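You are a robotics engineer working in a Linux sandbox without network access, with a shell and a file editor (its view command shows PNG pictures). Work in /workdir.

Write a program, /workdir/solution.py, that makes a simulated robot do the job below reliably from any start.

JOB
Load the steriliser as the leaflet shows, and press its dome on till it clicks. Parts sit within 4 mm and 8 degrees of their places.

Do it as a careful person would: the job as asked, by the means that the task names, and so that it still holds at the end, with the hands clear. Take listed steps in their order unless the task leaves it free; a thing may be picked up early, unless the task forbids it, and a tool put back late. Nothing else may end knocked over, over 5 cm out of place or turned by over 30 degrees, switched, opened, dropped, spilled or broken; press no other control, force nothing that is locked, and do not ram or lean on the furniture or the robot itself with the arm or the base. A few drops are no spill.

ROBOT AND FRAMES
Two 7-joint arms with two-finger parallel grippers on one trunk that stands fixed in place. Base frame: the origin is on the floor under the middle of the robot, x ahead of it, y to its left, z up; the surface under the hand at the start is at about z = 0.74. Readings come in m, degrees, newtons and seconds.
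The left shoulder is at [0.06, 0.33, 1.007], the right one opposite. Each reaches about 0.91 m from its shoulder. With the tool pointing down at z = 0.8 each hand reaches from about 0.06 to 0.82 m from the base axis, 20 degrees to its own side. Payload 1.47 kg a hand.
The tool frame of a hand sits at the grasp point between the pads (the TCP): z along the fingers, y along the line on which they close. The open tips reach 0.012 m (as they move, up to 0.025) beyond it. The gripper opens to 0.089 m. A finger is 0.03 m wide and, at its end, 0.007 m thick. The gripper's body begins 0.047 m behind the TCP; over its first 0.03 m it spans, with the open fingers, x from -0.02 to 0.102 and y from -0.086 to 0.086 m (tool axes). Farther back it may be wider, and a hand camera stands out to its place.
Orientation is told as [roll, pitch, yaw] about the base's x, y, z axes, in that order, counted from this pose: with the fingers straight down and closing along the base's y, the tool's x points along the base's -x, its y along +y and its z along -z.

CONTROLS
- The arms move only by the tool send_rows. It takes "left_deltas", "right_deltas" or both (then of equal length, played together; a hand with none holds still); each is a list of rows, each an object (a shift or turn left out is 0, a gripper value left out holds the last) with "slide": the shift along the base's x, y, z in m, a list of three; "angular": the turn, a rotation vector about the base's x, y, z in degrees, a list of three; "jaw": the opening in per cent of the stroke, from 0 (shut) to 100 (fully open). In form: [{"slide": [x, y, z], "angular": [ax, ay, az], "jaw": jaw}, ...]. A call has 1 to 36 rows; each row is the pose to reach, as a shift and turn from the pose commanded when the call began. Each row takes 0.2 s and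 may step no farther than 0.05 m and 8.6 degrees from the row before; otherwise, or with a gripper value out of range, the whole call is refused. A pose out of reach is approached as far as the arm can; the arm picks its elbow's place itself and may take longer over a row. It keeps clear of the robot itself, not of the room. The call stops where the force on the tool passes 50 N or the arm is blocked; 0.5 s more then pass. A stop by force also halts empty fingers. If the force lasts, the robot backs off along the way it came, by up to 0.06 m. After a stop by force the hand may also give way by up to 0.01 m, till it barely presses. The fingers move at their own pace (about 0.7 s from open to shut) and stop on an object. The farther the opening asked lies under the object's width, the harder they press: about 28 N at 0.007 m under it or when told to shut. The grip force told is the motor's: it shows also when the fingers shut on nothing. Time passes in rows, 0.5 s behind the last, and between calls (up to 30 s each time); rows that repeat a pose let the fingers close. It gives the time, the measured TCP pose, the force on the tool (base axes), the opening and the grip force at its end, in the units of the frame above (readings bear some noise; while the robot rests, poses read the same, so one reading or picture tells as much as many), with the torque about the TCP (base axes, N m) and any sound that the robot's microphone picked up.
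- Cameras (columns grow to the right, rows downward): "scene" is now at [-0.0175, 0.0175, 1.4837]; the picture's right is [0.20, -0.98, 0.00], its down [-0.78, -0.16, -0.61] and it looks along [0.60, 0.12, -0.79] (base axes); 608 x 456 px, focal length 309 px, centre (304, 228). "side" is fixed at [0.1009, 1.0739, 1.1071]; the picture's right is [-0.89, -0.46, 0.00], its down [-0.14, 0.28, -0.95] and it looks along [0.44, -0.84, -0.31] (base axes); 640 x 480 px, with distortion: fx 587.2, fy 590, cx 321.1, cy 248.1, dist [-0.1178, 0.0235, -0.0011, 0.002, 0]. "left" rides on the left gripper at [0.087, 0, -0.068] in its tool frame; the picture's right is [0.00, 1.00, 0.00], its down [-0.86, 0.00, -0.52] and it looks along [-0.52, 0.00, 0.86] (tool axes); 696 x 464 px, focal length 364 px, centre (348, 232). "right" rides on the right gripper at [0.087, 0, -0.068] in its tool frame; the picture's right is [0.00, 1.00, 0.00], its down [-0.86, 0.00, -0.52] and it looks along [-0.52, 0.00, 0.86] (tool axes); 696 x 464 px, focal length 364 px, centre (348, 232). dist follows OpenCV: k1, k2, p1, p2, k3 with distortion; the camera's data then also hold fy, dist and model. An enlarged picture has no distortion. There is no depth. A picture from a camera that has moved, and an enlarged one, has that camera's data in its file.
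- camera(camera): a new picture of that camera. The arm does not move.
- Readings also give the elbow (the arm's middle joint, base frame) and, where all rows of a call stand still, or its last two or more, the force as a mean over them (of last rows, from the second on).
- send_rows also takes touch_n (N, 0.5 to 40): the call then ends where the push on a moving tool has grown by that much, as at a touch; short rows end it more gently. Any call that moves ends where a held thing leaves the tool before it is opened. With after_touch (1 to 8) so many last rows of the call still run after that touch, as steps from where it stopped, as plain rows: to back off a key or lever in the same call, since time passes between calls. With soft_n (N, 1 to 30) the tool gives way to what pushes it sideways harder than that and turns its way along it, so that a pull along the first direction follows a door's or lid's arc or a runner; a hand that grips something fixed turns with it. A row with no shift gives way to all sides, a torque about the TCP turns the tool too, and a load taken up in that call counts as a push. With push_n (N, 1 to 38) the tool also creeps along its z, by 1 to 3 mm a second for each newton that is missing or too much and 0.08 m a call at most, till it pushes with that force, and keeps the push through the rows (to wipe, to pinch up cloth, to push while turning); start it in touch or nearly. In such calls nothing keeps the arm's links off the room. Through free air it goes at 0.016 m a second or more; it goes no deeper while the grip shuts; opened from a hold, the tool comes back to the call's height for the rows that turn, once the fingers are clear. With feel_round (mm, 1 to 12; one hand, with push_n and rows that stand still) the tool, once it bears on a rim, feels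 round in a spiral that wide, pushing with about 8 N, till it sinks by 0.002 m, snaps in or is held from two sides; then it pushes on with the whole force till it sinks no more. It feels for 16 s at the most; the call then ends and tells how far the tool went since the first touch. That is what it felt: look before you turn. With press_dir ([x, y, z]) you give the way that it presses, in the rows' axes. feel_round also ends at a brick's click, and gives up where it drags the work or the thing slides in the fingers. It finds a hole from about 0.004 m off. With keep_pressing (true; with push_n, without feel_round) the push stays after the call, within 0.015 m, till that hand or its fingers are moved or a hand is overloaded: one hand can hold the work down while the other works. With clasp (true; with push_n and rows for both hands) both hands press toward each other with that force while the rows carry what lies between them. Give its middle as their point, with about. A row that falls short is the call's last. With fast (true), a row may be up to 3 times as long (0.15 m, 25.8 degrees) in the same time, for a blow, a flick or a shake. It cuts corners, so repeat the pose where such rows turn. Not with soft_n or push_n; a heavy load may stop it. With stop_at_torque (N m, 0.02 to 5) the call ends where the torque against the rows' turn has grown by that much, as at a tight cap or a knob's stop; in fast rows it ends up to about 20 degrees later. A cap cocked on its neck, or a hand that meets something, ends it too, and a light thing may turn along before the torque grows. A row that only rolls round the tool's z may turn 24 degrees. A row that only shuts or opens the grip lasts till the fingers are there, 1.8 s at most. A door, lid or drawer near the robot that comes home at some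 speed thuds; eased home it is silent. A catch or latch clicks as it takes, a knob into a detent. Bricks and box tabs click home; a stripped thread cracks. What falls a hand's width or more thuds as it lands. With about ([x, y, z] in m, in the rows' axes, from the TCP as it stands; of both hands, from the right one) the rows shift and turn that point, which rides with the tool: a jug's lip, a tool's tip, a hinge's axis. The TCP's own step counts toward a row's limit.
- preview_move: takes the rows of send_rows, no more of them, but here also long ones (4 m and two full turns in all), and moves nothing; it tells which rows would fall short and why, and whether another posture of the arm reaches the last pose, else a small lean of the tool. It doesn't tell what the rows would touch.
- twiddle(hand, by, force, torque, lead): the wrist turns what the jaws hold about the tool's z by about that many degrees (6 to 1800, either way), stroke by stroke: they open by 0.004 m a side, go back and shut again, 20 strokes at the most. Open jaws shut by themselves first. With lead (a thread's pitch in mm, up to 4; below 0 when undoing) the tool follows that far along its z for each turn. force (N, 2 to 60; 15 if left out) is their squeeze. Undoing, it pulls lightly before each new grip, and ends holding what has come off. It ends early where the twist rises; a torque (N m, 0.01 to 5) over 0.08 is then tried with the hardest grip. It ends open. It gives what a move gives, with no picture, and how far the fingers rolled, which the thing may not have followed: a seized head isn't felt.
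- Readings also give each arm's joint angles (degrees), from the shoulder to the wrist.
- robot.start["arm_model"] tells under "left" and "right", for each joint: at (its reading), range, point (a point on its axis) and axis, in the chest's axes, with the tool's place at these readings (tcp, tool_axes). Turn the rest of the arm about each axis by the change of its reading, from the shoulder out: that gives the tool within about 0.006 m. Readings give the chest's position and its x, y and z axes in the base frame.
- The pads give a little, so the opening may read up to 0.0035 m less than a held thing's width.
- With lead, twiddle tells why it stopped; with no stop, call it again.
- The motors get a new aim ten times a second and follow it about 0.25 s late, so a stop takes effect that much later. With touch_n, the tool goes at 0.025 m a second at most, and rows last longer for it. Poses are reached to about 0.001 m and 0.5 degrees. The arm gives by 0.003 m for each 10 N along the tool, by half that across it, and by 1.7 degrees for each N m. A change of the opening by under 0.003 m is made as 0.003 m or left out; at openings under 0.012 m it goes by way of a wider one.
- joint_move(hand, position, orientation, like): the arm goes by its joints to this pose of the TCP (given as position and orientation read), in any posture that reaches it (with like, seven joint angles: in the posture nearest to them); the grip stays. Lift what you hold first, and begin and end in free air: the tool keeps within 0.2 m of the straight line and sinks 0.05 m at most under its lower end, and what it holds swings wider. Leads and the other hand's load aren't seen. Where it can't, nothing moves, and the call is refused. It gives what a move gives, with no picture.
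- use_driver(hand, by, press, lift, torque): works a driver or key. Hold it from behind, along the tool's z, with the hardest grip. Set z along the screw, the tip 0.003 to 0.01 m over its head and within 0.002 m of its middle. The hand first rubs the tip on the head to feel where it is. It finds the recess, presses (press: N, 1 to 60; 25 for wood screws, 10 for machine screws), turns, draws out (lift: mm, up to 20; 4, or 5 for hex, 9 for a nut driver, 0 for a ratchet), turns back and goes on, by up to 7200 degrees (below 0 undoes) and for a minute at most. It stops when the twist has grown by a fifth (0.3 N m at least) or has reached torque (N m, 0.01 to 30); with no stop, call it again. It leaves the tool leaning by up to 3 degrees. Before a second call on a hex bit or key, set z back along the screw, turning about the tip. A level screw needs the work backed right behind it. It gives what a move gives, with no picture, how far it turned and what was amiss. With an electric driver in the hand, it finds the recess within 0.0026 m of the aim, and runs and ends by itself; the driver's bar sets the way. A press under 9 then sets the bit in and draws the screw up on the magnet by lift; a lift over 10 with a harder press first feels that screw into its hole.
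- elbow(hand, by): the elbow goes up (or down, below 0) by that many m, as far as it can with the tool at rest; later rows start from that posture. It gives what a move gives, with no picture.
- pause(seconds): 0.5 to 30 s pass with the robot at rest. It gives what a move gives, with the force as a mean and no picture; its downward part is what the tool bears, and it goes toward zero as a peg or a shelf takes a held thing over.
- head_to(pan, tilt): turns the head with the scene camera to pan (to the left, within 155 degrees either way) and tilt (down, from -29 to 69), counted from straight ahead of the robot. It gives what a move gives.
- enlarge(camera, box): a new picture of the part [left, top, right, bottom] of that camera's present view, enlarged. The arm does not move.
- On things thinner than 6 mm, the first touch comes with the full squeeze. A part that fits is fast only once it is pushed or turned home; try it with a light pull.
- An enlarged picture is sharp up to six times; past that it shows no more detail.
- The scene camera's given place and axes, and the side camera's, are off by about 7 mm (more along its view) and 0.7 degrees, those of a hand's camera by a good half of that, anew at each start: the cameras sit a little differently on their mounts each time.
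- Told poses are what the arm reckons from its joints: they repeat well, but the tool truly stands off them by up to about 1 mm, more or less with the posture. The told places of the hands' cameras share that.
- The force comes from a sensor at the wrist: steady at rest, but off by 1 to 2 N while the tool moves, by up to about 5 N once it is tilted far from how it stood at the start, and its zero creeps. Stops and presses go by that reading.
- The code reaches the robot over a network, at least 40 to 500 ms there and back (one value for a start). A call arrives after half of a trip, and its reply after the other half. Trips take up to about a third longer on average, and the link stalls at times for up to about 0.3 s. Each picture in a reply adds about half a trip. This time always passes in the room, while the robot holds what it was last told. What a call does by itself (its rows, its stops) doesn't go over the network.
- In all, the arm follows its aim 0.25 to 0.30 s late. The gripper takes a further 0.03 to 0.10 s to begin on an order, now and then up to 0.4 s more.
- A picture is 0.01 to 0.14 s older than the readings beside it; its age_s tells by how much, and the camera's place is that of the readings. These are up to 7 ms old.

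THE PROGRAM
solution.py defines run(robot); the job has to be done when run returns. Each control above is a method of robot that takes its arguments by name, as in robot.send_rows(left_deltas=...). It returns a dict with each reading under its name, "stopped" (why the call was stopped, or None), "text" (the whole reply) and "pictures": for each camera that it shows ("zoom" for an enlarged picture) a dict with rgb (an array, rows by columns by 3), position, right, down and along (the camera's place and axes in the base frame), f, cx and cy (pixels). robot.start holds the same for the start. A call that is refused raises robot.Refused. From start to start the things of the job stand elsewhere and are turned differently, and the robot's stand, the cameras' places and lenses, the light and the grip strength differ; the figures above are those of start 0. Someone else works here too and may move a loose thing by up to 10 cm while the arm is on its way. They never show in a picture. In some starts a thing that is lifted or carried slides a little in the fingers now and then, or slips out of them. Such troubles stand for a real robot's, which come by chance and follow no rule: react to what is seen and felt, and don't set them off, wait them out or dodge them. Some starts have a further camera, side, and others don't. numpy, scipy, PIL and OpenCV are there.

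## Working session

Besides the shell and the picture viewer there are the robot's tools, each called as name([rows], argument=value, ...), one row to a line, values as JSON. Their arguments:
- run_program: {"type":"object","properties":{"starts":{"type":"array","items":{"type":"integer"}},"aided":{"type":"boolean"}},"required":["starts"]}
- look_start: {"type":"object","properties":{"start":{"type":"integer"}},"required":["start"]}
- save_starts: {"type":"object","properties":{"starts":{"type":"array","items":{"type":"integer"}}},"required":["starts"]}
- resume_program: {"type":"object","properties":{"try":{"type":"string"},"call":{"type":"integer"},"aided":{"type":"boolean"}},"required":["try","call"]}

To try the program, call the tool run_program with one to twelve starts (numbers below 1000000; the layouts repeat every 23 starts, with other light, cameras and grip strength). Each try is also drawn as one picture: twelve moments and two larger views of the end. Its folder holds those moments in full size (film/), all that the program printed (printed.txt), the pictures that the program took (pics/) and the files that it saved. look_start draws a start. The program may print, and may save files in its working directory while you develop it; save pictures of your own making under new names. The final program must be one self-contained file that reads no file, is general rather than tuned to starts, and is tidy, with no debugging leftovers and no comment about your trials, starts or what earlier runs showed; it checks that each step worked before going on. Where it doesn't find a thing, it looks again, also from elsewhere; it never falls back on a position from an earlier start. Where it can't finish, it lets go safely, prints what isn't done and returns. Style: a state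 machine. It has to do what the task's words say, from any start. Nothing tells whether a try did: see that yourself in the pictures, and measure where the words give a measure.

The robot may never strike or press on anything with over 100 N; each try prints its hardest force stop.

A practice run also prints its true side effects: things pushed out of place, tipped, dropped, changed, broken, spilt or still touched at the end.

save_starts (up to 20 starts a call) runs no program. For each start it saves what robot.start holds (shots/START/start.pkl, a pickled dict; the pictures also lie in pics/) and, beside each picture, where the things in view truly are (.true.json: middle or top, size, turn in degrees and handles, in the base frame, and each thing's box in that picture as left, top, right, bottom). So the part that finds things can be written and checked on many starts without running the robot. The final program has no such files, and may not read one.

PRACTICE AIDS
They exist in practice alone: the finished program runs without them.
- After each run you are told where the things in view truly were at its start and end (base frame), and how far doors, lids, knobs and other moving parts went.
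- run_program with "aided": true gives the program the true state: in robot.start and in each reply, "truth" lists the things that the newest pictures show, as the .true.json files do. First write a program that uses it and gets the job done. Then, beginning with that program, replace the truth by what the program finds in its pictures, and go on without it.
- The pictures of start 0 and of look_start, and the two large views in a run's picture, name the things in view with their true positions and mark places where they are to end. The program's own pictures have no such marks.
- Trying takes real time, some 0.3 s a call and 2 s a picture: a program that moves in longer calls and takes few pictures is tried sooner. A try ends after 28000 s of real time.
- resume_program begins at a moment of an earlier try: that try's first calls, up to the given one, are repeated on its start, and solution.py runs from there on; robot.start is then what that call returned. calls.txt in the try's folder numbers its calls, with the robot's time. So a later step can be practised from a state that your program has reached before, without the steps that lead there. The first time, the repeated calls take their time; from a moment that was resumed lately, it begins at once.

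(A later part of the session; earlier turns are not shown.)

run_program(starts=[23,24,25,27,29,33,38,39,40,41,42,49], aided=true)

```text
start 23: the program ran to its end; ended at 711 s after 396 calls; force stops 0; side effects: none; picture: runs/021_start23/film.png
truly, at the start (base frame, m): steriliser base middle [0.634, 0.176, 0.761], turned 57.0 degrees; peg rack middle [0.652, 0.513, 0.779], turned -158.0 degrees; upturned bottle middle [0.414, 0.637, 0.765], turned -180.0 degrees; bottle collar middle [0.35, 0.238, 0.75], turned 72.0 degrees; latex teat middle [0.459, -0.075, 0.759], turned -162.0 degrees; upturned bottle middle [0.425, 0.428, 0.806], turned -65.0 degrees; bottle collar middle [0.4, 0.033, 0.75], turned 27.0 degrees; latex teat middle [0.366, -0.238, 0.759], turned -18.0 degrees; upturned bottle middle [0.37, 0.337, 0.796], turned -156.0 degrees; bottle collar middle [0.443, -0.245, 0.75], turned -83.0 degrees; latex teat middle [0.479, -0.381, 0.759], turned -117.0 degrees; soother middle [0.425, 0.264, 0.776], turned -90.0 degrees; soother middle [0.492, 0.065, 0.754], turned -97.0 degrees; steriliser dome middle [0.646, -0.201, 0.819], turned 85.0 degrees; draining board middle [0.425, 0.35, 0.76], turned -90.0 degrees
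truly, at the end (base frame, m): steriliser base middle [0.634, 0.176, 0.761], turned 57.0 degrees; peg rack middle [0.636, 0.176, 0.797], turned 173.0 degrees; upturned bottle middle [0.567, 0.186, 0.818], turned -109.0 degrees; bottle collar middle [0.58, 0.133, 0.772], turned 144.0 degrees; latex teat middle [0.679, 0.12, 0.801], turned -171.0 degrees; upturned bottle middle [0.706, 0.167, 0.818], turned -94.0 degrees; bottle collar middle [0.679, 0.119, 0.772], turned -173.0 degrees; latex teat middle [0.645, 0.245, 0.801], turned 10.0 degrees; upturned bottle middle [0.628, 0.107, 0.818], turned 176.0 degrees; bottle collar middle [0.645, 0.245, 0.772], turned -70.0 degrees; latex teat middle [0.58, 0.133, 0.801], turned -75.0 degrees; soother middle [0.692, 0.219, 0.788], turned -83.0 degrees; soother middle [0.594, 0.231, 0.788], turned -170.0 degrees; steriliser dome middle [0.634, 0.176, 0.849], turned 131.0 degrees; draining board middle [0.425, 0.35, 0.76], turned -90.0 degrees

start 24: the program ran to its end; ended at 762 s after 411 calls; force stops 0; side effects: none; picture: runs/021_start24/film.png
truly, at the start (base frame, m): steriliser base middle [0.639, 0.047, 0.761], turned -81.0 degrees; peg rack middle [0.649, 0.346, 0.779], turned 1.0 degrees; upturned bottle middle [0.545, 0.497, 0.796], turned -8.0 degrees; bottle collar middle [0.437, -0.076, 0.75], turned -161.0 degrees; latex teat middle [0.496, -0.425, 0.759], turned -51.0 degrees; upturned bottle middle [0.334, 0.292, 0.796], turned 74.0 degrees; bottle collar middle [0.362, -0.093, 0.75], turned -132.0 degrees; latex teat middle [0.503, -0.489, 0.759], turned 149.0 degrees; upturned bottle middle [0.398, 0.01, 0.796], turned -55.0 degrees; bottle collar middle [0.47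, -0.279, 0.75], turned 39.0 degrees; latex teat middle [0.494, -0.157, 0.759], turned 99.0 degrees; soother middle [0.465, 0.237, 0.759], turned -40.0 degrees; soother middle [0.468, 0.357, 0.759], turned -98.0 degrees; steriliser dome middle [0.68, -0.255, 0.819], turned -104.0 degrees; draining board middle [0.425, 0.25, 0.76], turned -90.0 degrees
truly, at the end (base frame, m): steriliser base middle [0.639, 0.047, 0.761], turned -81.0 degrees; peg rack middle [0.641, 0.048, 0.797], turned -23.0 degrees; upturned bottle middle [0.669, 0.111, 0.818], turned -54.0 degrees; bottle collar middle [0.706, 0.073, 0.772], turned -161.0 degrees; latex teat middle [0.613, -0.016, 0.801], turned -72.0 degrees; upturned bottle middle [0.706, 0.02, 0.818], turned 42.0 degrees; bottle collar middle [0.615, 0.114, 0.772], turned -130.0 degrees; latex teat middle [0.614, 0.113, 0.801], turned 160.0 degrees; upturned bottle middle [0.578, 0.075, 0.818], turned -39.0 degrees; bottle collar middle [0.614, -0.016, 0.772], turned 48.0 degrees; latex teat middle [0.706, 0.073, 0.801], turned 100.0 degrees; soother middle [0.667, -0.016, 0.788], turned 175.0 degrees; soother middle [0.575, 0.022, 0.788], turned 102.0 degrees; steriliser dome middle [0.639, 0.047, 0.849], turned -78.0 degrees; draining board middle [0.425, 0.25, 0.76], turned -90.0 degrees

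start 25: the program ran to its end; ended at 721 s after 433 calls; force stops 0; side effects: none; picture: runs/021_start25/film.png
truly, at the start (base frame, m): steriliser base middle [0.737, 0.081, 0.761], turned -112.0 degrees; peg rack middle [0.768, 0.408, 0.779], turned -145.0 degrees; upturned bottle middle [0.493, 0.546, 0.796], turned 89.0 degrees; bottle collar middle [0.531, -0.007, 0.75], turned -154.0 degrees; latex teat middle [0.507, -0.392, 0.759], turned 122.0 degrees; upturned bottle middle [0.552, 0.439, 0.806], turned 79.0 degrees; bottle collar middle [0.535, -0.123, 0.75], turned -125.0 degrees; latex teat middle [0.462, -0.174, 0.759], turned 82.0 degrees; upturned bottle middle [0.474, 0.339, 0.796], turned 4.0 degrees; bottle collar middle [0.496, -0.283, 0.75], turned 81.0 degrees; latex teat middle [0.466, -0.093, 0.759], turned 143.0 degrees; soother middle [0.572, 0.333, 0.759], turned -79.0 degrees; soother middle [0.486, -0.018, 0.754], turned 176.0 degrees; steriliser dome middle [0.724, -0.259, 0.819], turned -160.0 degrees; draining board middle [0.525, 0.3, 0.76], turned -90.0 degrees
truly, at the end (base frame, m): steriliser base middle [0.737, 0.081, 0.761], turned -112.0 degrees; peg rack middle [0.737, 0.08, 0.797], turned -170.0 degrees; upturned bottle middle [0.751, 0.011, 0.818], turned 75.0 degrees; bottle collar middle [0.725, 0.15, 0.772], turned -157.0 degrees; latex teat middle [0.698, 0.022, 0.801], turned 113.0 degrees; upturned bottle middle [0.807, 0.093, 0.818], turned 93.0 degrees; bottle collar middle [0.697, 0.022, 0.772], turned -65.0 degrees; latex teat middle [0.796, 0.04, 0.801], turned -174.0 degrees; upturned bottle middle [0.67, 0.067, 0.818], turned -34.0 degrees; bottle collar middle [0.794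, 0.041, 0.772], turned 129.0 degrees; latex teat middle [0.725, 0.149, 0.801], turned 158.0 degrees; soother middle [0.68, 0.12, 0.788], turned 125.0 degrees; soother middle [0.778, 0.137, 0.788], turned 73.0 degrees; steriliser dome middle [0.737, 0.081, 0.849], turned -149.0 degrees; draining board middle [0.525, 0.3, 0.76], turned -90.0 degrees

start 27: the program ran to its end; ended at 650 s after 416 calls; force stops 0; side effects: none; picture: runs/021_start27/film.png
truly, at the start (base frame, m): steriliser base middle [0.76, 0.191, 0.761], turned 87.0 degrees; peg rack middle [0.807, 0.545, 0.779], turned 176.0 degrees; upturned bottle middle [0.515, 0.351, 0.796], turned 87.0 degrees; bottle collar middle [0.552, 0.136, 0.75], turned -9.0 degrees; latex teat middle [0.603, -0.265, 0.759], turned 113.0 degrees; upturned bottle middle [0.652, 0.64, 0.796], turned 172.0 degrees; bottle collar middle [0.538, -0.055, 0.75], turned -72.0 degrees; latex teat middle [0.65, -0.168, 0.759], turned 99.0 degrees; upturned bottle middle [0.675, 0.386, 0.764], turned -84.0 degrees; bottle collar middle [0.669, -0.002, 0.75], turned -166.0 degrees; latex teat middle [0.637, -0.07, 0.759], turned 101.0 degrees; soother middle [0.552, 0.494, 0.772], turned -81.0 degrees; soother middle [0.62, 0.481, 0.759], turned -92.0 degrees; steriliser dome middle [0.871, -0.079, 0.819], turned -82.0 degrees; draining board middle [0.575, 0.4, 0.76], turned -90.0 degrees
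truly, at the end (base frame, m): steriliser base middle [0.761, 0.191, 0.761], turned 87.0 degrees; peg rack middle [0.761, 0.19, 0.797], turned 153.0 degrees; upturned bottle middle [0.731, 0.128, 0.818], turned 66.0 degrees; bottle collar middle [0.695, 0.169, 0.772], turned -17.0 degrees; latex teat middle [0.695, 0.168, 0.801], turned 90.0 degrees; upturned bottle middle [0.825, 0.158, 0.818], turned 120.0 degrees; bottle collar middle [0.783, 0.124, 0.772], turned -122.0 degrees; latex teat middle [0.783, 0.123, 0.801], turned 94.0 degrees; upturned bottle middle [0.7, 0.221, 0.818], turned 146.0 degrees; bottle collar middle [0.794, 0.253, 0.772], turned 159.0 degrees; latex teat middle [0.794, 0.253, 0.801], turned 106.0 degrees; soother middle [0.829, 0.211, 0.788], turned -76.0 degrees; soother middle [0.741, 0.257, 0.788], turned 135.0 degrees; steriliser dome middle [0.761, 0.191, 0.849], turned -69.0 degrees; draining board middle [0.575, 0.4, 0.76], turned -90.0 degrees

start 29: the program ran to its end; ended at 742 s after 433 calls; force stops 0; side effects: none; picture: runs/021_start29/film.png
truly, at the start (base frame, m): steriliser base middle [0.65, 0.15, 0.761], turned -90.0 degrees; peg rack middle [0.669, 0.384, 0.779], turned -179.0 degrees; upturned bottle middle [0.607, 0.54, 0.796], turned 136.0 degrees; bottle collar middle [0.5, -0.117, 0.75], turned 66.0 degrees; latex teat middle [0.421, -0.012, 0.759], turned 42.0 degrees; upturned bottle middle [0.604, 0.49, 0.765], turned 96.0 degrees; bottle collar middle [0.474, 0.074, 0.75], turned 59.0 degrees; latex teat middle [0.543, -0.201, 0.759], turned 63.0 degrees; upturned bottle middle [0.409, 0.291, 0.796], turned -5.0 degrees; bottle collar middle [0.5, -0.044, 0.75],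 turned 111.0 degrees; latex teat middle [0.436, -0.231, 0.759], turned 12.0 degrees; soother middle [0.4, 0.191, 0.763], turned -97.0 degrees; soother middle [0.492, 0.234, 0.772], turned 63.0 degrees; steriliser dome middle [0.733, -0.177, 0.819], turned -85.0 degrees; draining board middle [0.475, 0.35, 0.76], turned -90.0 degrees
truly, at the end (base frame, m): steriliser base middle [0.65, 0.15, 0.761], turned -90.0 degrees; peg rack middle [0.651, 0.15, 0.797], turned 162.0 degrees; upturned bottle middle [0.719, 0.128, 0.818], turned 94.0 degrees; bottle collar middle [0.589, 0.118, 0.772], turned 77.0 degrees; latex teat middle [0.682, 0.086, 0.801], turned 50.0 degrees; upturned bottle middle [0.586, 0.171, 0.818], turned -28.0 degrees; bottle collar middle [0.682, 0.087, 0.772], turned 82.0 degrees; latex teat middle [0.589, 0.118, 0.801], turned 79.0 degrees; upturned bottle middle [0.63, 0.082, 0.818], turned -24.0 degrees; bottle collar middle [0.674, 0.216, 0.772], turned 93.0 degrees; latex teat middle [0.674, 0.216, 0.801], turned 11.0 degrees; soother middle [0.713, 0.182, 0.788], turned -94.0 degrees; soother middle [0.62, 0.212, 0.788], turned 59.0 degrees; steriliser dome middle [0.65, 0.15, 0.849], turned -44.0 degrees; draining board middle [0.475, 0.35, 0.76], turned -90.0 degrees

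start 33: the program ran to its end; ended at 527 s after 312 calls; force stops 0; side effects: st soother1 on the floor; picture: runs/021_start33/film.png
truly, at the start (base frame, m): steriliser base middle [0.627, 0.095, 0.761], turned 179.0 degrees; peg rack middle [0.663, 0.395, 0.779], turned -93.0 degrees; upturned bottle middle [0.426, 0.327, 0.806], turned 150.0 degrees; bottle collar middle [0.457, -0.028, 0.75], turned 166.0 degrees; latex teat middle [0.453, -0.302, 0.759], turned 72.0 degrees; upturned bottle middle [0.48, 0.518, 0.796], turned -180.0 degrees; bottle collar middle [0.409, -0.24, 0.75], turned 174.0 degrees; latex teat middle [0.505, -0.456, 0.759], turned 142.0 degrees; upturned bottle middle [0.371, 0.166, 0.796], turned 91.0 degrees; bottle collar middle [0.42, -0.383, 0.75], turned -11.0 degrees; latex teat middle [0.476, -0.184, 0.759], turned -7.0 degrees; soother middle [0.352, 0.074, 0.763], turned -95.0 degrees; soother middle [0.424, 0.044, 0.763], turned 69.0 degrees; steriliser dome middle [0.654, -0.208, 0.819], turned 160.0 degrees; draining board middle [0.425, 0.25, 0.76], turned -90.0 degrees
truly, at the end (base frame, m): steriliser base middle [0.627, 0.095, 0.761], turned 179.0 degrees; peg rack middle [0.626, 0.096, 0.797], turned -117.0 degrees; upturned bottle middle [0.426, 0.327, 0.806], turned 150.0 degrees; bottle collar middle [0.648, 0.03, 0.772], turned 166.0 degrees; latex teat middle [0.563, 0.127, 0.801], turned 98.0 degrees; upturned bottle middle [0.48, 0.518, 0.796], turned -180.0 degrees; bottle collar middle [0.693, 0.118, 0.772], turned -105.0 degrees; latex teat middle [0.648, 0.03, 0.801], turned -164.0 degrees; upturned bottle middle [0.371, 0.166, 0.796], turned 91.0 degrees; bottle collar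 middle [0.562, 0.127, 0.772], turned -28.0 degrees; latex teat middle [0.692, 0.118, 0.801], turned -6.0 degrees; soother middle [0.603, 0.162, 0.788], turned -80.0 degrees; soother middle [0.428, -0.299, 0.014], turned 73.0 degrees; steriliser dome middle [0.654, -0.208, 0.819], turned 160.0 degrees; draining board middle [0.425, 0.25, 0.76], turned -90.0 degrees

start 38: the program ran to its end; ended at 626 s after 409 calls; force stops 0; side effects: none; picture: runs/021_start38/film.png
truly, at the start (base frame, m): steriliser base middle [0.669, 0.214, 0.761], turned -88.0 degrees; peg rack middle [0.693, 0.486, 0.779], turned -90.0 degrees; upturned bottle middle [0.51, 0.655, 0.796], turned 3.0 degrees; bottle collar middle [0.452, -0.005, 0.75], turned 113.0 degrees; latex teat middle [0.534, 0.009, 0.759], turned 89.0 degrees; upturned bottle middle [0.382, 0.561, 0.796], turned -27.0 degrees; bottle collar middle [0.431, -0.078, 0.75], turned -27.0 degrees; latex teat middle [0.518, -0.266, 0.759], turned 50.0 degrees; upturned bottle middle [0.564, 0.352, 0.765], turned 87.0 degrees; bottle collar middle [0.54, -0.17, 0.75], turned -88.0 degrees; latex teat middle [0.467, -0.184, 0.759], turned 94.0 degrees; soother middle [0.457, 0.265, 0.764], turned -174.0 degrees; soother middle [0.404, 0.216, 0.763], turned -93.0 degrees; steriliser dome middle [0.712, -0.096, 0.819], turned -11.0 degrees; draining board middle [0.475, 0.4, 0.76], turned -90.0 degrees
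truly, at the end (base frame, m): steriliser base middle [0.669, 0.213, 0.761], turned -88.0 degrees; peg rack middle [0.67, 0.213, 0.797], turned -110.0 degrees; upturned bottle middle [0.737, 0.189, 0.818], turned -42.0 degrees; bottle collar middle [0.701, 0.15, 0.772], turned 49.0 degrees; latex teat middle [0.701, 0.15, 0.801], turned -177.0 degrees; upturned bottle middle [0.694, 0.279, 0.818], turned -67.0 degrees; bottle collar middle [0.734, 0.243, 0.772], turned 56.0 degrees; latex teat middle [0.604, 0.237, 0.801], turned 56.0 degrees; upturned bottle middle [0.647, 0.146, 0.818], turned -143.0 degrees; bottle collar middle [0.604, 0.237, 0.772], turned -59.0 degrees; latex teat middle [0.734, 0.244, 0.801], turned 98.0 degrees; soother middle [0.607, 0.184, 0.788], turned 87.0 degrees; soother middle [0.641, 0.277, 0.788], turned -83.0 degrees; steriliser dome middle [0.669, 0.213, 0.849], turned -24.0 degrees; draining board middle [0.475, 0.4, 0.76], turned -90.0 degrees

start 39: the program ran to its end; ended at 876 s after 552 calls; force stops 0; side effects: none; picture: runs/021_start39/film.png
truly, at the start (base frame, m): steriliser base middle [0.749, 0.09, 0.761], turned -175.0 degrees; peg rack middle [0.763, 0.411, 0.779], turned -67.0 degrees; upturned bottle middle [0.547, 0.555, 0.796], turned -10.0 degrees; bottle collar middle [0.561, -0.014, 0.75], turned -155.0 degrees; latex teat middle [0.559, -0.25, 0.759], turned 31.0 degrees; upturned bottle middle [0.644, 0.321, 0.764], turned -90.0 degrees; bottle collar middle [0.541, -0.149, 0.75], turned 107.0 degrees; latex teat middle [0.574, -0.356, 0.759], turned -120.0 degrees; upturned bottle middle [0.463, 0.533, 0.796], turned -169.0 degrees; bottle collar middle [0.471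, -0.194, 0.75], turned -166.0 degrees; latex teat middle [0.461, -0.431, 0.759], turned 151.0 degrees; soother middle [0.466, 0.131, 0.763], turned 11.0 degrees; soother middle [0.451, 0.245, 0.763], turned 44.0 degrees; steriliser dome middle [0.764, -0.185, 0.819], turned -82.0 degrees; draining board middle [0.525, 0.3, 0.76], turned -90.0 degrees
truly, at the end (base frame, m): steriliser base middle [0.75, 0.09, 0.761], turned -175.0 degrees; peg rack middle [0.751, 0.09, 0.797], turned -86.0 degrees; upturned bottle middle [0.757, 0.02, 0.818], turned -100.0 degrees; bottle collar middle [0.682, 0.084, 0.772], turned -127.0 degrees; latex teat middle [0.804, 0.044, 0.801], turned 55.0 degrees; upturned bottle middle [0.745, 0.16, 0.818], turned 13.0 degrees; bottle collar middle [0.803, 0.044, 0.772], turned 155.0 degrees; latex teat middle [0.797, 0.143, 0.801], turned -112.0 degrees; upturned bottle middle [0.822, 0.095, 0.818], turned -167.0 degrees; bottle collar middle [0.796, 0.145, 0.772], turned 139.0 degrees; latex teat middle [0.681, 0.084, 0.801], turned 132.0 degrees; soother middle [0.706, 0.037, 0.788], turned -7.0 degrees; soother middle [0.698, 0.135, 0.788], turned 56.0 degrees; steriliser dome middle [0.75, 0.09, 0.849], turned -55.0 degrees; draining board middle [0.525, 0.3, 0.76], turned -90.0 degrees

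start 40: the program ran to its end; ended at 731 s after 442 calls; force stops 0; side effects: none; picture: runs/021_start40/film.png
truly, at the start (base frame, m): steriliser base middle [0.717, 0.032, 0.761], turned -79.0 degrees; peg rack middle [0.762, 0.337, 0.779], turned 86.0 degrees; upturned bottle middle [0.567, 0.54, 0.796], turned -8.0 degrees; bottle collar middle [0.512, -0.016, 0.75], turned -74.0 degrees; latex teat middle [0.476, -0.25, 0.759], turned -62.0 degrees; upturned bottle middle [0.638, 0.519, 0.796], turned 92.0 degrees; bottle collar middle [0.497, -0.122, 0.75], turned 9.0 degrees; latex teat middle [0.579, -0.165, 0.759], turned -4.0 degrees; upturned bottle middle [0.462, 0.355, 0.796], turned -131.0 degrees; bottle collar middle [0.572, -0.364, 0.75], turned 28.0 degrees; latex teat middle [0.555, -0.462, 0.759], turned -60.0 degrees; soother middle [0.472, 0.169, 0.754], turned 80.0 degrees; soother middle [0.485, 0.093, 0.763], turned 122.0 degrees; steriliser dome middle [0.759, -0.271, 0.819], turned -169.0 degrees; draining board middle [0.525, 0.25, 0.76], turned -90.0 degrees
truly, at the end (base frame, m): steriliser base middle [0.717, 0.032, 0.761], turned -79.0 degrees; peg rack middle [0.718, 0.032, 0.797], turned 71.0 degrees; upturned bottle middle [0.743, 0.098, 0.818], turned -28.0 degrees; bottle collar middle [0.688, 0.095, 0.772], turned -45.0 degrees; latex teat middle [0.785, 0.008, 0.801], turned -88.0 degrees; upturned bottle middle [0.652, 0.054, 0.818], turned 48.0 degrees; bottle collar middle [0.783, 0.008, 0.772], turned 82.0 degrees; latex teat middle [0.687, 0.095, 0.801], turned 89.0 degrees; upturned bottle middle [0.696, -0.035, 0.818], turned -123.0 degrees; bottle collar middle [0.655, 0.003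, 0.772], turned -160.0 degrees; latex teat middle [0.655, 0.002, 0.801], turned -4.0 degrees; soother middle [0.781, 0.062, 0.788], turned -14.0 degrees; soother middle [0.749, -0.031, 0.788], turned 141.0 degrees; steriliser dome middle [0.717, 0.032, 0.849], turned -170.0 degrees

start 41: the program ran to its end; ended at 897 s after 482 calls; force stops 0; side effects: none; picture: runs/021_start41/film.png
truly, at the start (base frame, m): steriliser base middle [0.589, 0.003, 0.761], turned -90.0 degrees; peg rack middle [0.653, 0.311, 0.779], turned -27.0 degrees; upturned bottle middle [0.348, 0.109, 0.796], turned -125.0 degrees; bottle collar middle [0.351, -0.359, 0.75], turned 126.0 degrees; latex teat middle [0.413, -0.235, 0.759], turned 129.0 degrees; upturned bottle middle [0.402, 0.251, 0.806], turned 118.0 degrees; bottle collar middle [0.492, -0.333, 0.75], turned -178.0 degrees; latex teat middle [0.433, -0.099, 0.759], turned 81.0 degrees; upturned bottle middle [0.449, 0.431, 0.796], turned -69.0 degrees; bottle collar middle [0.57, -0.463, 0.75], turned 12.0 degrees; latex teat middle [0.396, -0.45, 0.759], turned -4.0 degrees; soother middle [0.425, 0.114, 0.776], turned -90.0 degrees; soother middle [0.352, -0.053, 0.763], turned -90.0 degrees; steriliser dome middle [0.671, -0.275, 0.819], turned -104.0 degrees; draining board middle [0.425, 0.2, 0.76], turned -90.0 degrees
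truly, at the end (base frame, m): steriliser base middle [0.59, 0.003, 0.761], turned -90.0 degrees; peg rack middle [0.591, 0.002, 0.797], turned -58.0 degrees; upturned bottle middle [0.628, -0.057, 0.818], turned -152.0 degrees; bottle collar middle [0.532, -0.035, 0.772], turned -162.0 degrees; latex teat middle [0.606, 0.07, 0.801], turned 118.0 degrees; upturned bottle middle [0.65, 0.039, 0.818], turned 102.0 degrees; bottle collar middle [0.606, 0.07, 0.772], turned -106.0 degrees; latex teat middle [0.658, -0.014, 0.801], turned 88.0 degrees; upturned bottle middle [0.555, 0.061, 0.818], turned -128.0 degrees; bottle collar middle [0.659, -0.014, 0.772], turned 51.0 degrees; latex teat middle [0.531, -0.035, 0.801], turned 74.0 degrees; soother middle [0.522, 0.018, 0.788], turned -105.0 degrees; soother middle [0.575, -0.066, 0.788], turned -111.0 degrees; steriliser dome middle [0.59, 0.003, 0.849], turned -72.0 degrees

start 42: the program ran to its end; ended at 798 s after 486 calls; force stops 0; side effects: none; picture: runs/021_start42/film.png
truly, at the start (base frame, m): steriliser base middle [0.607, 0.04, 0.761], turned -93.0 degrees; peg rack middle [0.595, 0.292, 0.779], turned 93.0 degrees; upturned bottle middle [0.522, 0.471, 0.796], turned -39.0 degrees; bottle collar middle [0.376, -0.026, 0.75], turned 82.0 degrees; latex teat middle [0.456, -0.251, 0.759], turned 126.0 degrees; upturned bottle middle [0.359, 0.172, 0.796], turned -94.0 degrees; bottle collar middle [0.432, -0.095, 0.75], turned -130.0 degrees; latex teat middle [0.382, -0.229, 0.759], turned -45.0 degrees; upturned bottle middle [0.425, 0.246, 0.806], turned -40.0 degrees; bottle collar middle [0.627, -0.389, 0.75], turned 122.0 degrees; latex teat middle [0.392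, -0.165, 0.759], turned 57.0 degrees; soother middle [0.356, 0.4, 0.763], turned -158.0 degrees; soother middle [0.396, 0.044, 0.763], turned 47.0 degrees; steriliser dome middle [0.611, -0.212, 0.819], turned -90.0 degrees; draining board middle [0.425, 0.25, 0.76], turned -90.0 degrees
truly, at the end (base frame, m): steriliser base middle [0.607, 0.04, 0.761], turned -93.0 degrees; peg rack middle [0.609, 0.041, 0.797], turned 71.0 degrees; upturned bottle middle [0.632, 0.106, 0.818], turned -76.0 degrees; bottle collar middle [0.675, 0.018, 0.772], turned 108.0 degrees; latex teat middle [0.545, 0.009, 0.801], turned -166.0 degrees; upturned bottle middle [0.587, -0.025, 0.818], turned -120.0 degrees; bottle collar middle [0.576, 0.105, 0.772], turned 171.0 degrees; latex teat middle [0.578, 0.103, 0.801], turned -22.0 degrees; upturned bottle middle [0.543, 0.063, 0.818], turned -59.0 degrees; bottle collar middle [0.547, 0.009, 0.772], turned -50.0 degrees; latex teat middle [0.675, 0.018, 0.801], turned 99.0 degrees; soother middle [0.641, -0.022, 0.788], turned 155.0 degrees; soother middle [0.671, 0.072, 0.788], turned 70.0 degrees; steriliser dome middle [0.607, 0.04, 0.849], turned -69.0 degrees; draining board middle [0.425, 0.25, 0.76], turned -90.0 degrees

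start 49: the program ran to its end; ended at 754 s after 437 calls; force stops 0; side effects: none; picture: runs/021_start49/film.png
truly, at the start (base frame, m): steriliser base middle [0.743, 0.059, 0.761], turned -77.0 degrees; peg rack middle [0.771, 0.343, 0.779], turned -85.0 degrees; upturned bottle middle [0.555, 0.515, 0.796], turned 83.0 degrees; bottle collar middle [0.518, 0.006, 0.75], turned -128.0 degrees; latex teat middle [0.537, -0.379, 0.759], turned 175.0 degrees; upturned bottle middle [0.461, 0.158, 0.796], turned 95.0 degrees; bottle collar middle [0.513, -0.207, 0.75], turned 12.0 degrees; latex teat middle [0.464, -0.071, 0.759], turned 53.0 degrees; upturned bottle middle [0.554, 0.293, 0.806], turned 150.0 degrees; bottle collar middle [0.524, -0.294, 0.75], turned 160.0 degrees; latex teat middle [0.548, -0.436, 0.759], turned -162.0 degrees; soother middle [0.467, 0.079, 0.763], turned -104.0 degrees; soother middle [0.525, 0.082, 0.776], turned -90.0 degrees; steriliser dome middle [0.723, -0.233, 0.819], turned -89.0 degrees; draining board middle [0.525, 0.25, 0.76], turned -90.0 degrees
truly, at the end (base frame, m): steriliser base middle [0.744, 0.059, 0.761], turned -77.0 degrees; peg rack middle [0.745, 0.058, 0.797], turned -108.0 degrees; upturned bottle middle [0.812, 0.036, 0.818], turned 86.0 degrees; bottle collar middle [0.777, -0.005, 0.772], turned -28.0 degrees; latex teat middle [0.679, 0.081, 0.801], turned 163.0 degrees; upturned bottle middle [0.725, -0.008, 0.818], turned 75.0 degrees; bottle collar middle [0.678, 0.08, 0.772], turned 53.0 degrees; latex teat middle [0.807, 0.09, 0.801], turned 153.0 degrees; upturned bottle middle [0.767, 0.124, 0.818], turned 103.0 degrees; bottle collar middle [0.807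, 0.09, 0.772], turned -124.0 degrees; latex teat middle [0.778, -0.005, 0.801], turned -50.0 degrees; soother middle [0.682, 0.026, 0.788], turned -79.0 degrees; soother middle [0.714, 0.121, 0.788], turned -90.0 degrees; steriliser dome middle [0.744, 0.059, 0.849], turned -63.0 degrees
```

```bash
cd /workdir && python3 tools/line.py 021 2>&1 | cut -c1-900
```

```text
23: R c c c t t t' s Lbot s s58' b b b91 D' P ~snap | DONE | END 396 710.8 cpu 93 real 945
24: R c c c' t t' !grasp@162:fingers did not close on part! Ltea t' t' s40' s41 b' b b D' P ~snap | DONE | END 411 762.0 cpu 104 real 1007
25: R c c !grasp@87:fingers did not close on part! Lcol c c t t t' s58 s41 b b b D' P ~snap | DONE | END 433 721.4 cpu 99 real 973
27: R c c c t t t s s40 b b b90>90 b88 D' P ~snap | DONE | END 416 649.9 cpu 83 real 890
29: R c c c t t t' s s Lbot Lbot s b Lbot b b b90>90 b88' D' P ~snap | DONE | END 433 742.0 cpu 106 real 985
33: R c c c' t t' t' s s !carry@252:stopped in row 2 (left hand): he! ~thud Lsoo Msoo Msoo Msoo Msoo Msoo Msoo Msoo Msoo Msoo UNBLOCK | Not done: soother, bottle, dome, dome not clicked home | END 312 526.9 cpu 77 real 709
38: R c c c t t t s s58 b b b89 D !grasp@341:fingers did not close on part! Ldom D P ~snap | DONE | END 409 625.7 cpu 88 real 883
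39: R c c c t t t' s s b b b b b b b b Lbot b b90>90 b88' D' P ~snap | DONE | END 552 876.0 cpu 135 real 1255
40: R c c c' t t t' s58' s' b !carry@284:stopped (left hand): held thing ! Lbot b b b91>90 b88 D' P ~snap | DONE | END 442 730.5 cpu 100 real 993
41: R R R R c' c' c' t' t t t' s' s' b b' b D' D P ~snap | DONE | END 482 896.5 cpu 122 real 1154
42: Mcolbot Mcol R !grasp@45:fingers did not close on part! Lrac R R c c c5' t t t' s s b Lbot b b' R b D' D P ~snap | DONE | END 486 798.4 cpu 136 real 1081
49: R R c c' c !grasp@128:stopped in row 4 (left hand): he! Lcol c t t' t' s s b b b' D' P ~snap | DONE | END 437 754.2 cpu 107 real 994
```

```bash
cd /workdir && grep -v '^$' runs/021_start33/printed.txt | awk '/MOVE #2[0-9][0-9]/{p=1} p' | cut -c1-330 | head -40
```

```text
MOVE #219 t374 left soother at [0.352 0.075 0.763] T0 -> [0.603 0.163 0.769] T0 merit -9.2 r9.3 open 32 att [-36.  -0.  -0.] cpu4.0
APPROACH #219 t374
    fit#222 soother e[-1.0 0.2 0.0] T0/0 moved[-0.5 -0.7 -0.5] 0.0deg s0.94/0.66
      #228 send_ l n1 p[0.3507, 0.074, 0.7998] w0.0187 g16.8 F[-0.1, 0.3, -0.1] 
    held#230 soother e[-1.4 0.3 -0.4] T0/1 moved[0.2 -0.0 -0.5] 0.3deg s0.95 n1
    held#234 soother e[-0.1 -0.7 1.4] T0/1 moved[-0.3 0.0 1.1] 0.2deg s0.86 n1
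    fit#234 rack e[-1.2 -0.2 0.1] T0/0 y0.4 moved[-0.3 -0.3 -0.3] 0.1deg s0.90
    fit#240 rack e[-1.0 -0.2 0.1] T0/0 y0.4 moved[0.2 -0.0 -0.0] 0.0deg s0.90
    fit#240 soother e[-0.4 -0.0 1.6] T0/0 moved[0.1 -0.1 -0.9] 0.0deg s0.99/0.65
MOVE #240 t408 left soother at [0.423 0.045 0.764] T0 -> [0.559 0.074 0.769] T0 merit -9.2 r9.3 open 32 att [-58.   0.  -0.] cpu2.0
APPROACH #240 t408
    fit#243 soother e[-1.0 0.7 0.3] T0/0 moved[0.2 -0.6 -0.4] 0.0deg s0.99/0.64
      #249 send_ l n1 p[0.4225, 0.0446, 0.8004] w0.0187 g16.1 F[0.0, 0.5, 0.1] 
    held#251 soother e[-1.0 0.7 -0.1] T0/1 moved[0.0 -0.1 -0.2] 0.3deg s0.93 n1
      #252 send_ l n2 p[0.4228, 0.0441, 0.8805] w0.0073 g0.1 F[0.0, 0.5, -0.2] stopped in row 2 (left hand): the held thing left the tool; the commanded pose is now the measured one
carry interrupted: stopped in row 2 (left hand): the held thing left the tool; the commanded pose is now the measured one
RECOVER #252 t426
      #254 send_ l n1 p[0.4228, 0.0441, 0.8803] w0.0317 g0.1 F[-0.2, 0.5, -0.1]  heard: thud
    LOST soother e[0.1 -0.4 -50.5] T0/1 [0.423 0.044 0.762]
SEARCH #255 t430
    TRUTH#259 soother is at [0.428, -0.299, 0.014] T59
    fit#263 soother e[0.1 -0.4 -50.5] T0/1 moved[0.0 0.0 0.0] 0.0deg s0.00
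    fit#263 soother e[0.1 -0.4 -50.5] T0/1 moved[0.0 0.0 0.0] 0.0deg s0.00
    fit#263 soother e[0.1 -0.4 -50.5] T0/1 moved[0.0 0.0 0.0] 0.0deg s0.00
    fit#263 soother e[0.1 -0.4 -39.5] T180/1 moved[0.0 0.0 0.0] 0.0deg s0.00
    fit#263 soother e[0.1 -0.4 -39.5] T180/1 moved[0.0 0.0 0.0] 0.0deg s0.00
    fit#263 soother e[0.1 -0.4 -39.5] T180/1 moved[0.0 0.0 0.0] 0.0deg s0.00
    fit#263 soother e[-44.4 -88.3 3.1] T0/0 moved[0.0 0.0 0.0] 0.0deg s0.00
    fit#263 soother e[-44.4 -88.3 3.1] T0/0 moved[0.0 0.0 0.0] 0.0deg s0.00
    fit#263 soother e[-44.4 -88.3 3.1] T0/0 moved[0.0 0.0 0.0] 0.0deg s0.00
    fit#263 soother e[-44.4 -88.3 14.1] T180/0 moved[0.0 0.0 0.0] 0.0deg s0.00
    fit#263 soother e[-44.4 -88.3 14.1] T180/0 moved[0.0 0.0 0.0] 0.0deg s0.00
    fit#263 soother e[-44.4 -88.3 14.1] T180/0 moved[0.0 0.0 0.0] 0.0deg s0.00
    fit#263 soother e[34.6 -130.4 -15.0] T34/0 moved[0.0 0.0 0.0] 0.0deg s0.00
    fit#263 soother e[39.4 -131.6 -6.0] T147/0 moved[-0.5 1.9 -0.1] 1.0deg s0.01
    fit#263 soother e[34.6 -130.4 -15.0] T0/0 moved[0.0 0.0 0.0] 0.0deg s0.00
    fit#263 soother e[34.6 -130.4 -15.0] T0/0 moved[0.0 0.0 0.0] 0.0deg s0.00
    fit#263 soother e[34.6 -130.4 -15.0] T0/0 moved[0.0 0.0 0.0] 0.0deg s0.00
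    fit#263 soother e[35.3 -126.5 -0.2] T173/0 moved[0.7 3.9 3.8] 7.1deg s0.10
    fit#263 soother e[34.0 -128.3 -0.3] T180/0 moved[-1.3 -1.8 -0.1] 0.0deg s0.09
```

```bash
cd /workdir && grep -v '^$' runs/021_start41/printed.txt | cut -c1-330 | head -60
```

```text
SURVEY #0 t0
    mounts ['[0.6 -2.3 1.1 -0.6 -0.3 0.1]', '[-1.5 1.6 -0.1 0.2 -0.5 0.3]']
CALIBRATE #16 t24
    mounts ['[-1.0 -0.2 0.6 -0.4 -0.1 0.1]', '[-2.0 1.0 -0.4 0.1 -0.5 0.2]']
    base e[-1.3 2.4 -0.4] T0/0; rack e[0.7 1.1 -0.5] T0/0 y-0.1; dome e[-0.9 1.8 -0.2] T0/0; collar e[-0.6 1.9 -0.6] T0/0; teat e[-1.3 1.4 0.8] T0/0; teat e[-0.9 2.1 0.9] T0/0; soother e[-0.7 1.6 0.2] T0/0; soother e[-1.1 2.4 0.6] T0/0; collar e[-1.5 1.6 -0.6] T0/0; collar e[-1.0 2.1 -0.4] T0/0; bottle e[-0.3 2.2 -1.2] T0/0; tea
MOVE #25 t70 left rack at [0.654 0.312 0.778] T0 -> [0.588 0.005 0.758] T0 merit -7.2 r12 open 37 att [-3.  0.  0.] cpu4.0
APPROACH #25 t70
    fit#29 rack e[0.9 0.9 -0.4] T0/0 y-0.1 moved[0.2 -0.2 0.1] 0.1deg s0.91
      #34 send_ l n1 p[0.6538, 0.3118, 0.8098] w0.0231 g22.9 F[-0.5, 0.3, 0.0] 
    held#36 rack e[0.5 0.7 -0.3] T0/0 y-0.1 moved[0.2 0.7 0.5] 0.2deg s0.75 n1
    held#40 rack e[0.9 0.3 -0.1] T0/0 y-0.3 moved[-0.4 0.0 0.3] 0.1deg s0.75 n1
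      #45 send_ l n11 p[0.5885, 0.0048, 0.8355] w0.0231 g21.9 F[2.1, -1.3, -0.4] TOUCH M[-0.05, -0.01, -0.01]
MOVE #48 t118 left rack at [0.589 0.005 0.805] T0 -> [0.588 0.005 0.758] T0 merit -7.2 r12 open 37 att [-27.  -0.   0.] cpu4.5
APPROACH #48 t118
    TRUTH#51 rack is at [0.59, 0.002, 0.797] T0
    fit#51 rack e[1.3 0.5 1.5] T0/0 y-0.1 moved[2.6 -2.8 -6.6] 0.4deg s0.91
MOVE #51 t125 left rack at [0.591 0.003 0.799] T0 -> [0.588 0.005 0.758] T0 merit -7.2 r12 open 37 att [-29.   0.   0.] cpu4.5
APPROACH #51 t125
    fit#53 rack e[0.8 1.0 0.1] T0/0 y-0.0 moved[-0.6 0.5 -1.4] 0.2deg s0.91
      #57 send_ l n1 p[0.5908, 0.0031, 0.8275] w0.0237 g21.3 F[-0.1, 0.2, 0.2] 
    held#59 rack e[0.5 0.8 0.2] T0/0 y-0.1 moved[0.4 0.7 0.1] 0.3deg s0.74 n1
    held#63 rack e[-0.0 1.2 0.0] T0/0 y-0.0 moved[-0.4 -0.0 -0.5] 0.3deg s0.78 n1
      #67 send_ l n10 p[0.5889, 0.004, 0.8341] w0.0237 g21.5 F[0.8, -0.4, -1.3] TOUCH M[-0.05, -0.02, 0.0]
MOVE #70 t158 left rack at [0.589 0.005 0.803] T0 -> [0.588 0.005 0.758] T0 merit -7.2 r12 open 37 att [-37.   0.  -0.] cpu4.3
APPROACH #70 t158
    fit#73 rack e[0.7 -0.2 0.6] T0/0 y0.1 moved[0.9 -2.0 -5.7] 0.3deg s0.91
INSPECT #73 t165
    rack off0.4 T0
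MOVE #80 t177 right collar at [ 0.569 -0.461  0.75 ] T0 -> [ 0.658 -0.013  0.761] T0 merit -8.9 r21 open 55 att [-15.  -0.   0.] cpu3.5
APPROACH #80 t177
    fit#84 collar e[-0.2 1.5 -0.0] T0/0 moved[0.8 -0.6 0.4] 0.0deg s1.00/0.66
      #88 send_ r n1 p[0.5607, -0.4593, 0.7728] w0.0424 g27.4 F[-0.3, -0.1, 0.1] 
    held#90 collar e[-0.5 1.8 -0.2] T0/0 moved[0.3 0.1 0.1] 0.1deg s0.82 n1
    held#94 collar e[-0.4 1.4 0.1] T0/0 moved[-0.3 0.4 -0.1] 0.1deg s0.86 n1
    fit#94 rack e[-1.2 0.8 0.1] T0/0 y0.5 moved[-1.9 0.7 0.8] 0.2deg s0.93
    fit#101 rack e[-0.9 1.0 0.1] T0/0 y0.5 moved[0.3 0.1 0.1] 0.0deg s0.83
    fit#101 collar e[-1.3 1.5 -0.5] T0/0 moved[-0.4 0.2 -0.0] 0.0deg s0.82/0.53
MOVE #101 t216 right collar at [ 0.491 -0.331  0.749] T0 -> [0.603 0.072 0.762] T0 merit -9.0 r21 open 55 att [-34.   0.  -0.] cpu2.3
APPROACH #101 t216
    fit#107 collar e[-0.5 1.5 -0.1] T0/0 moved[0.0 -0.4 0.5] 0.0deg s0.97/0.66
      #116 send_ r n1 p[0.4869, -0.3279, 0.7682] w0.0421 g27.5 F[-0.4, -0.2, -0.1] 
    held#118 collar e[-0.5 0.7 0.1] T0/0 moved[0.4 0.0 0.2] 0.1deg s0.75 n1
    held#123 collar e[-1.4 1.5 -0.0] T0/0 moved[0.6 0.4 -0.7] 0.3deg s0.91 n1
    fit#123 rack e[-0.9 0.9 -0.3] T0/0 y0.5 moved[0.0 -0.1 -0.4] 0.0deg s0.90
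    fit#129 rack e[-1.0 0.9 -0.4] T0/0 y0.5 moved[-0.2 0.1 -0.2] 0.0deg s0.82
    fit#129 collar e[-1.2 1.3 -1.0] T0/0 moved[-0.5 0.0 -0.1] 0.0deg s0.80/0.50
MOVE #129 t262 right collar at [ 0.35  -0.357  0.749] T0 -> [ 0.529 -0.034  0.762] T0 merit -8.8 r21 open 55 att [-8. -0.  0.] cpu1.1
APPROACH #129 t262
    fit#133 collar e[-0.9 1.4 -0.2] T0/0 moved[0.6 -0.2 0.5] 0.0deg s0.92/0.64
      #139 send_ r n1 p[0.3585, -0.3586, 0.7689] w0.0411 g22.4 F[-0.4, -0.3, 0.2] 
    held#141 collar e[-0.8 0.6 0.4] T0/0 moved[-0.0 0.3 0.4] 0.2deg s0.86 n1
    held#143 collar e[-1.0 1.0 -0.4] T0/0 moved[0.0 0.4 -0.8] 0.3deg s0.82 n1
    fit#143 rack e[-1.0 1.4 -0.4] T0/0 y0.5 moved[-0.0 0.5 0.0] 0.1deg s0.84
    fit#150 rack e[-1.2 1.2 -0.4] T0/0 y0.5 moved[-0.2 -0.2 0.1] 0.0deg s0.85
    fit#150 collar e[-1.1 1.6 -0.9] T0/0 moved[-0.0 0.3 -0.2] 0.0deg s0.73/0.42
INSPECT #150 t298
    fit#159 collar e[1.1 1.0 -1.3] T166/0 moved[0.4 0.5 0.0] 14.0deg s0.54
    fit#159 collar e[1.1 0.7 -2.3] T180/0 moved[0.4 0.1 -0.9] 0.0deg s0.50
    fit#159 collar e[1.1 1.7 -0.0] T162/0 moved[0.2 1.1 1.2] 18.1deg s0.53
    fit#159 collar e[0.7 1.4 -2.6] T180/0 moved[-0.3 0.7 -1.4] 0.0deg s0.56
```

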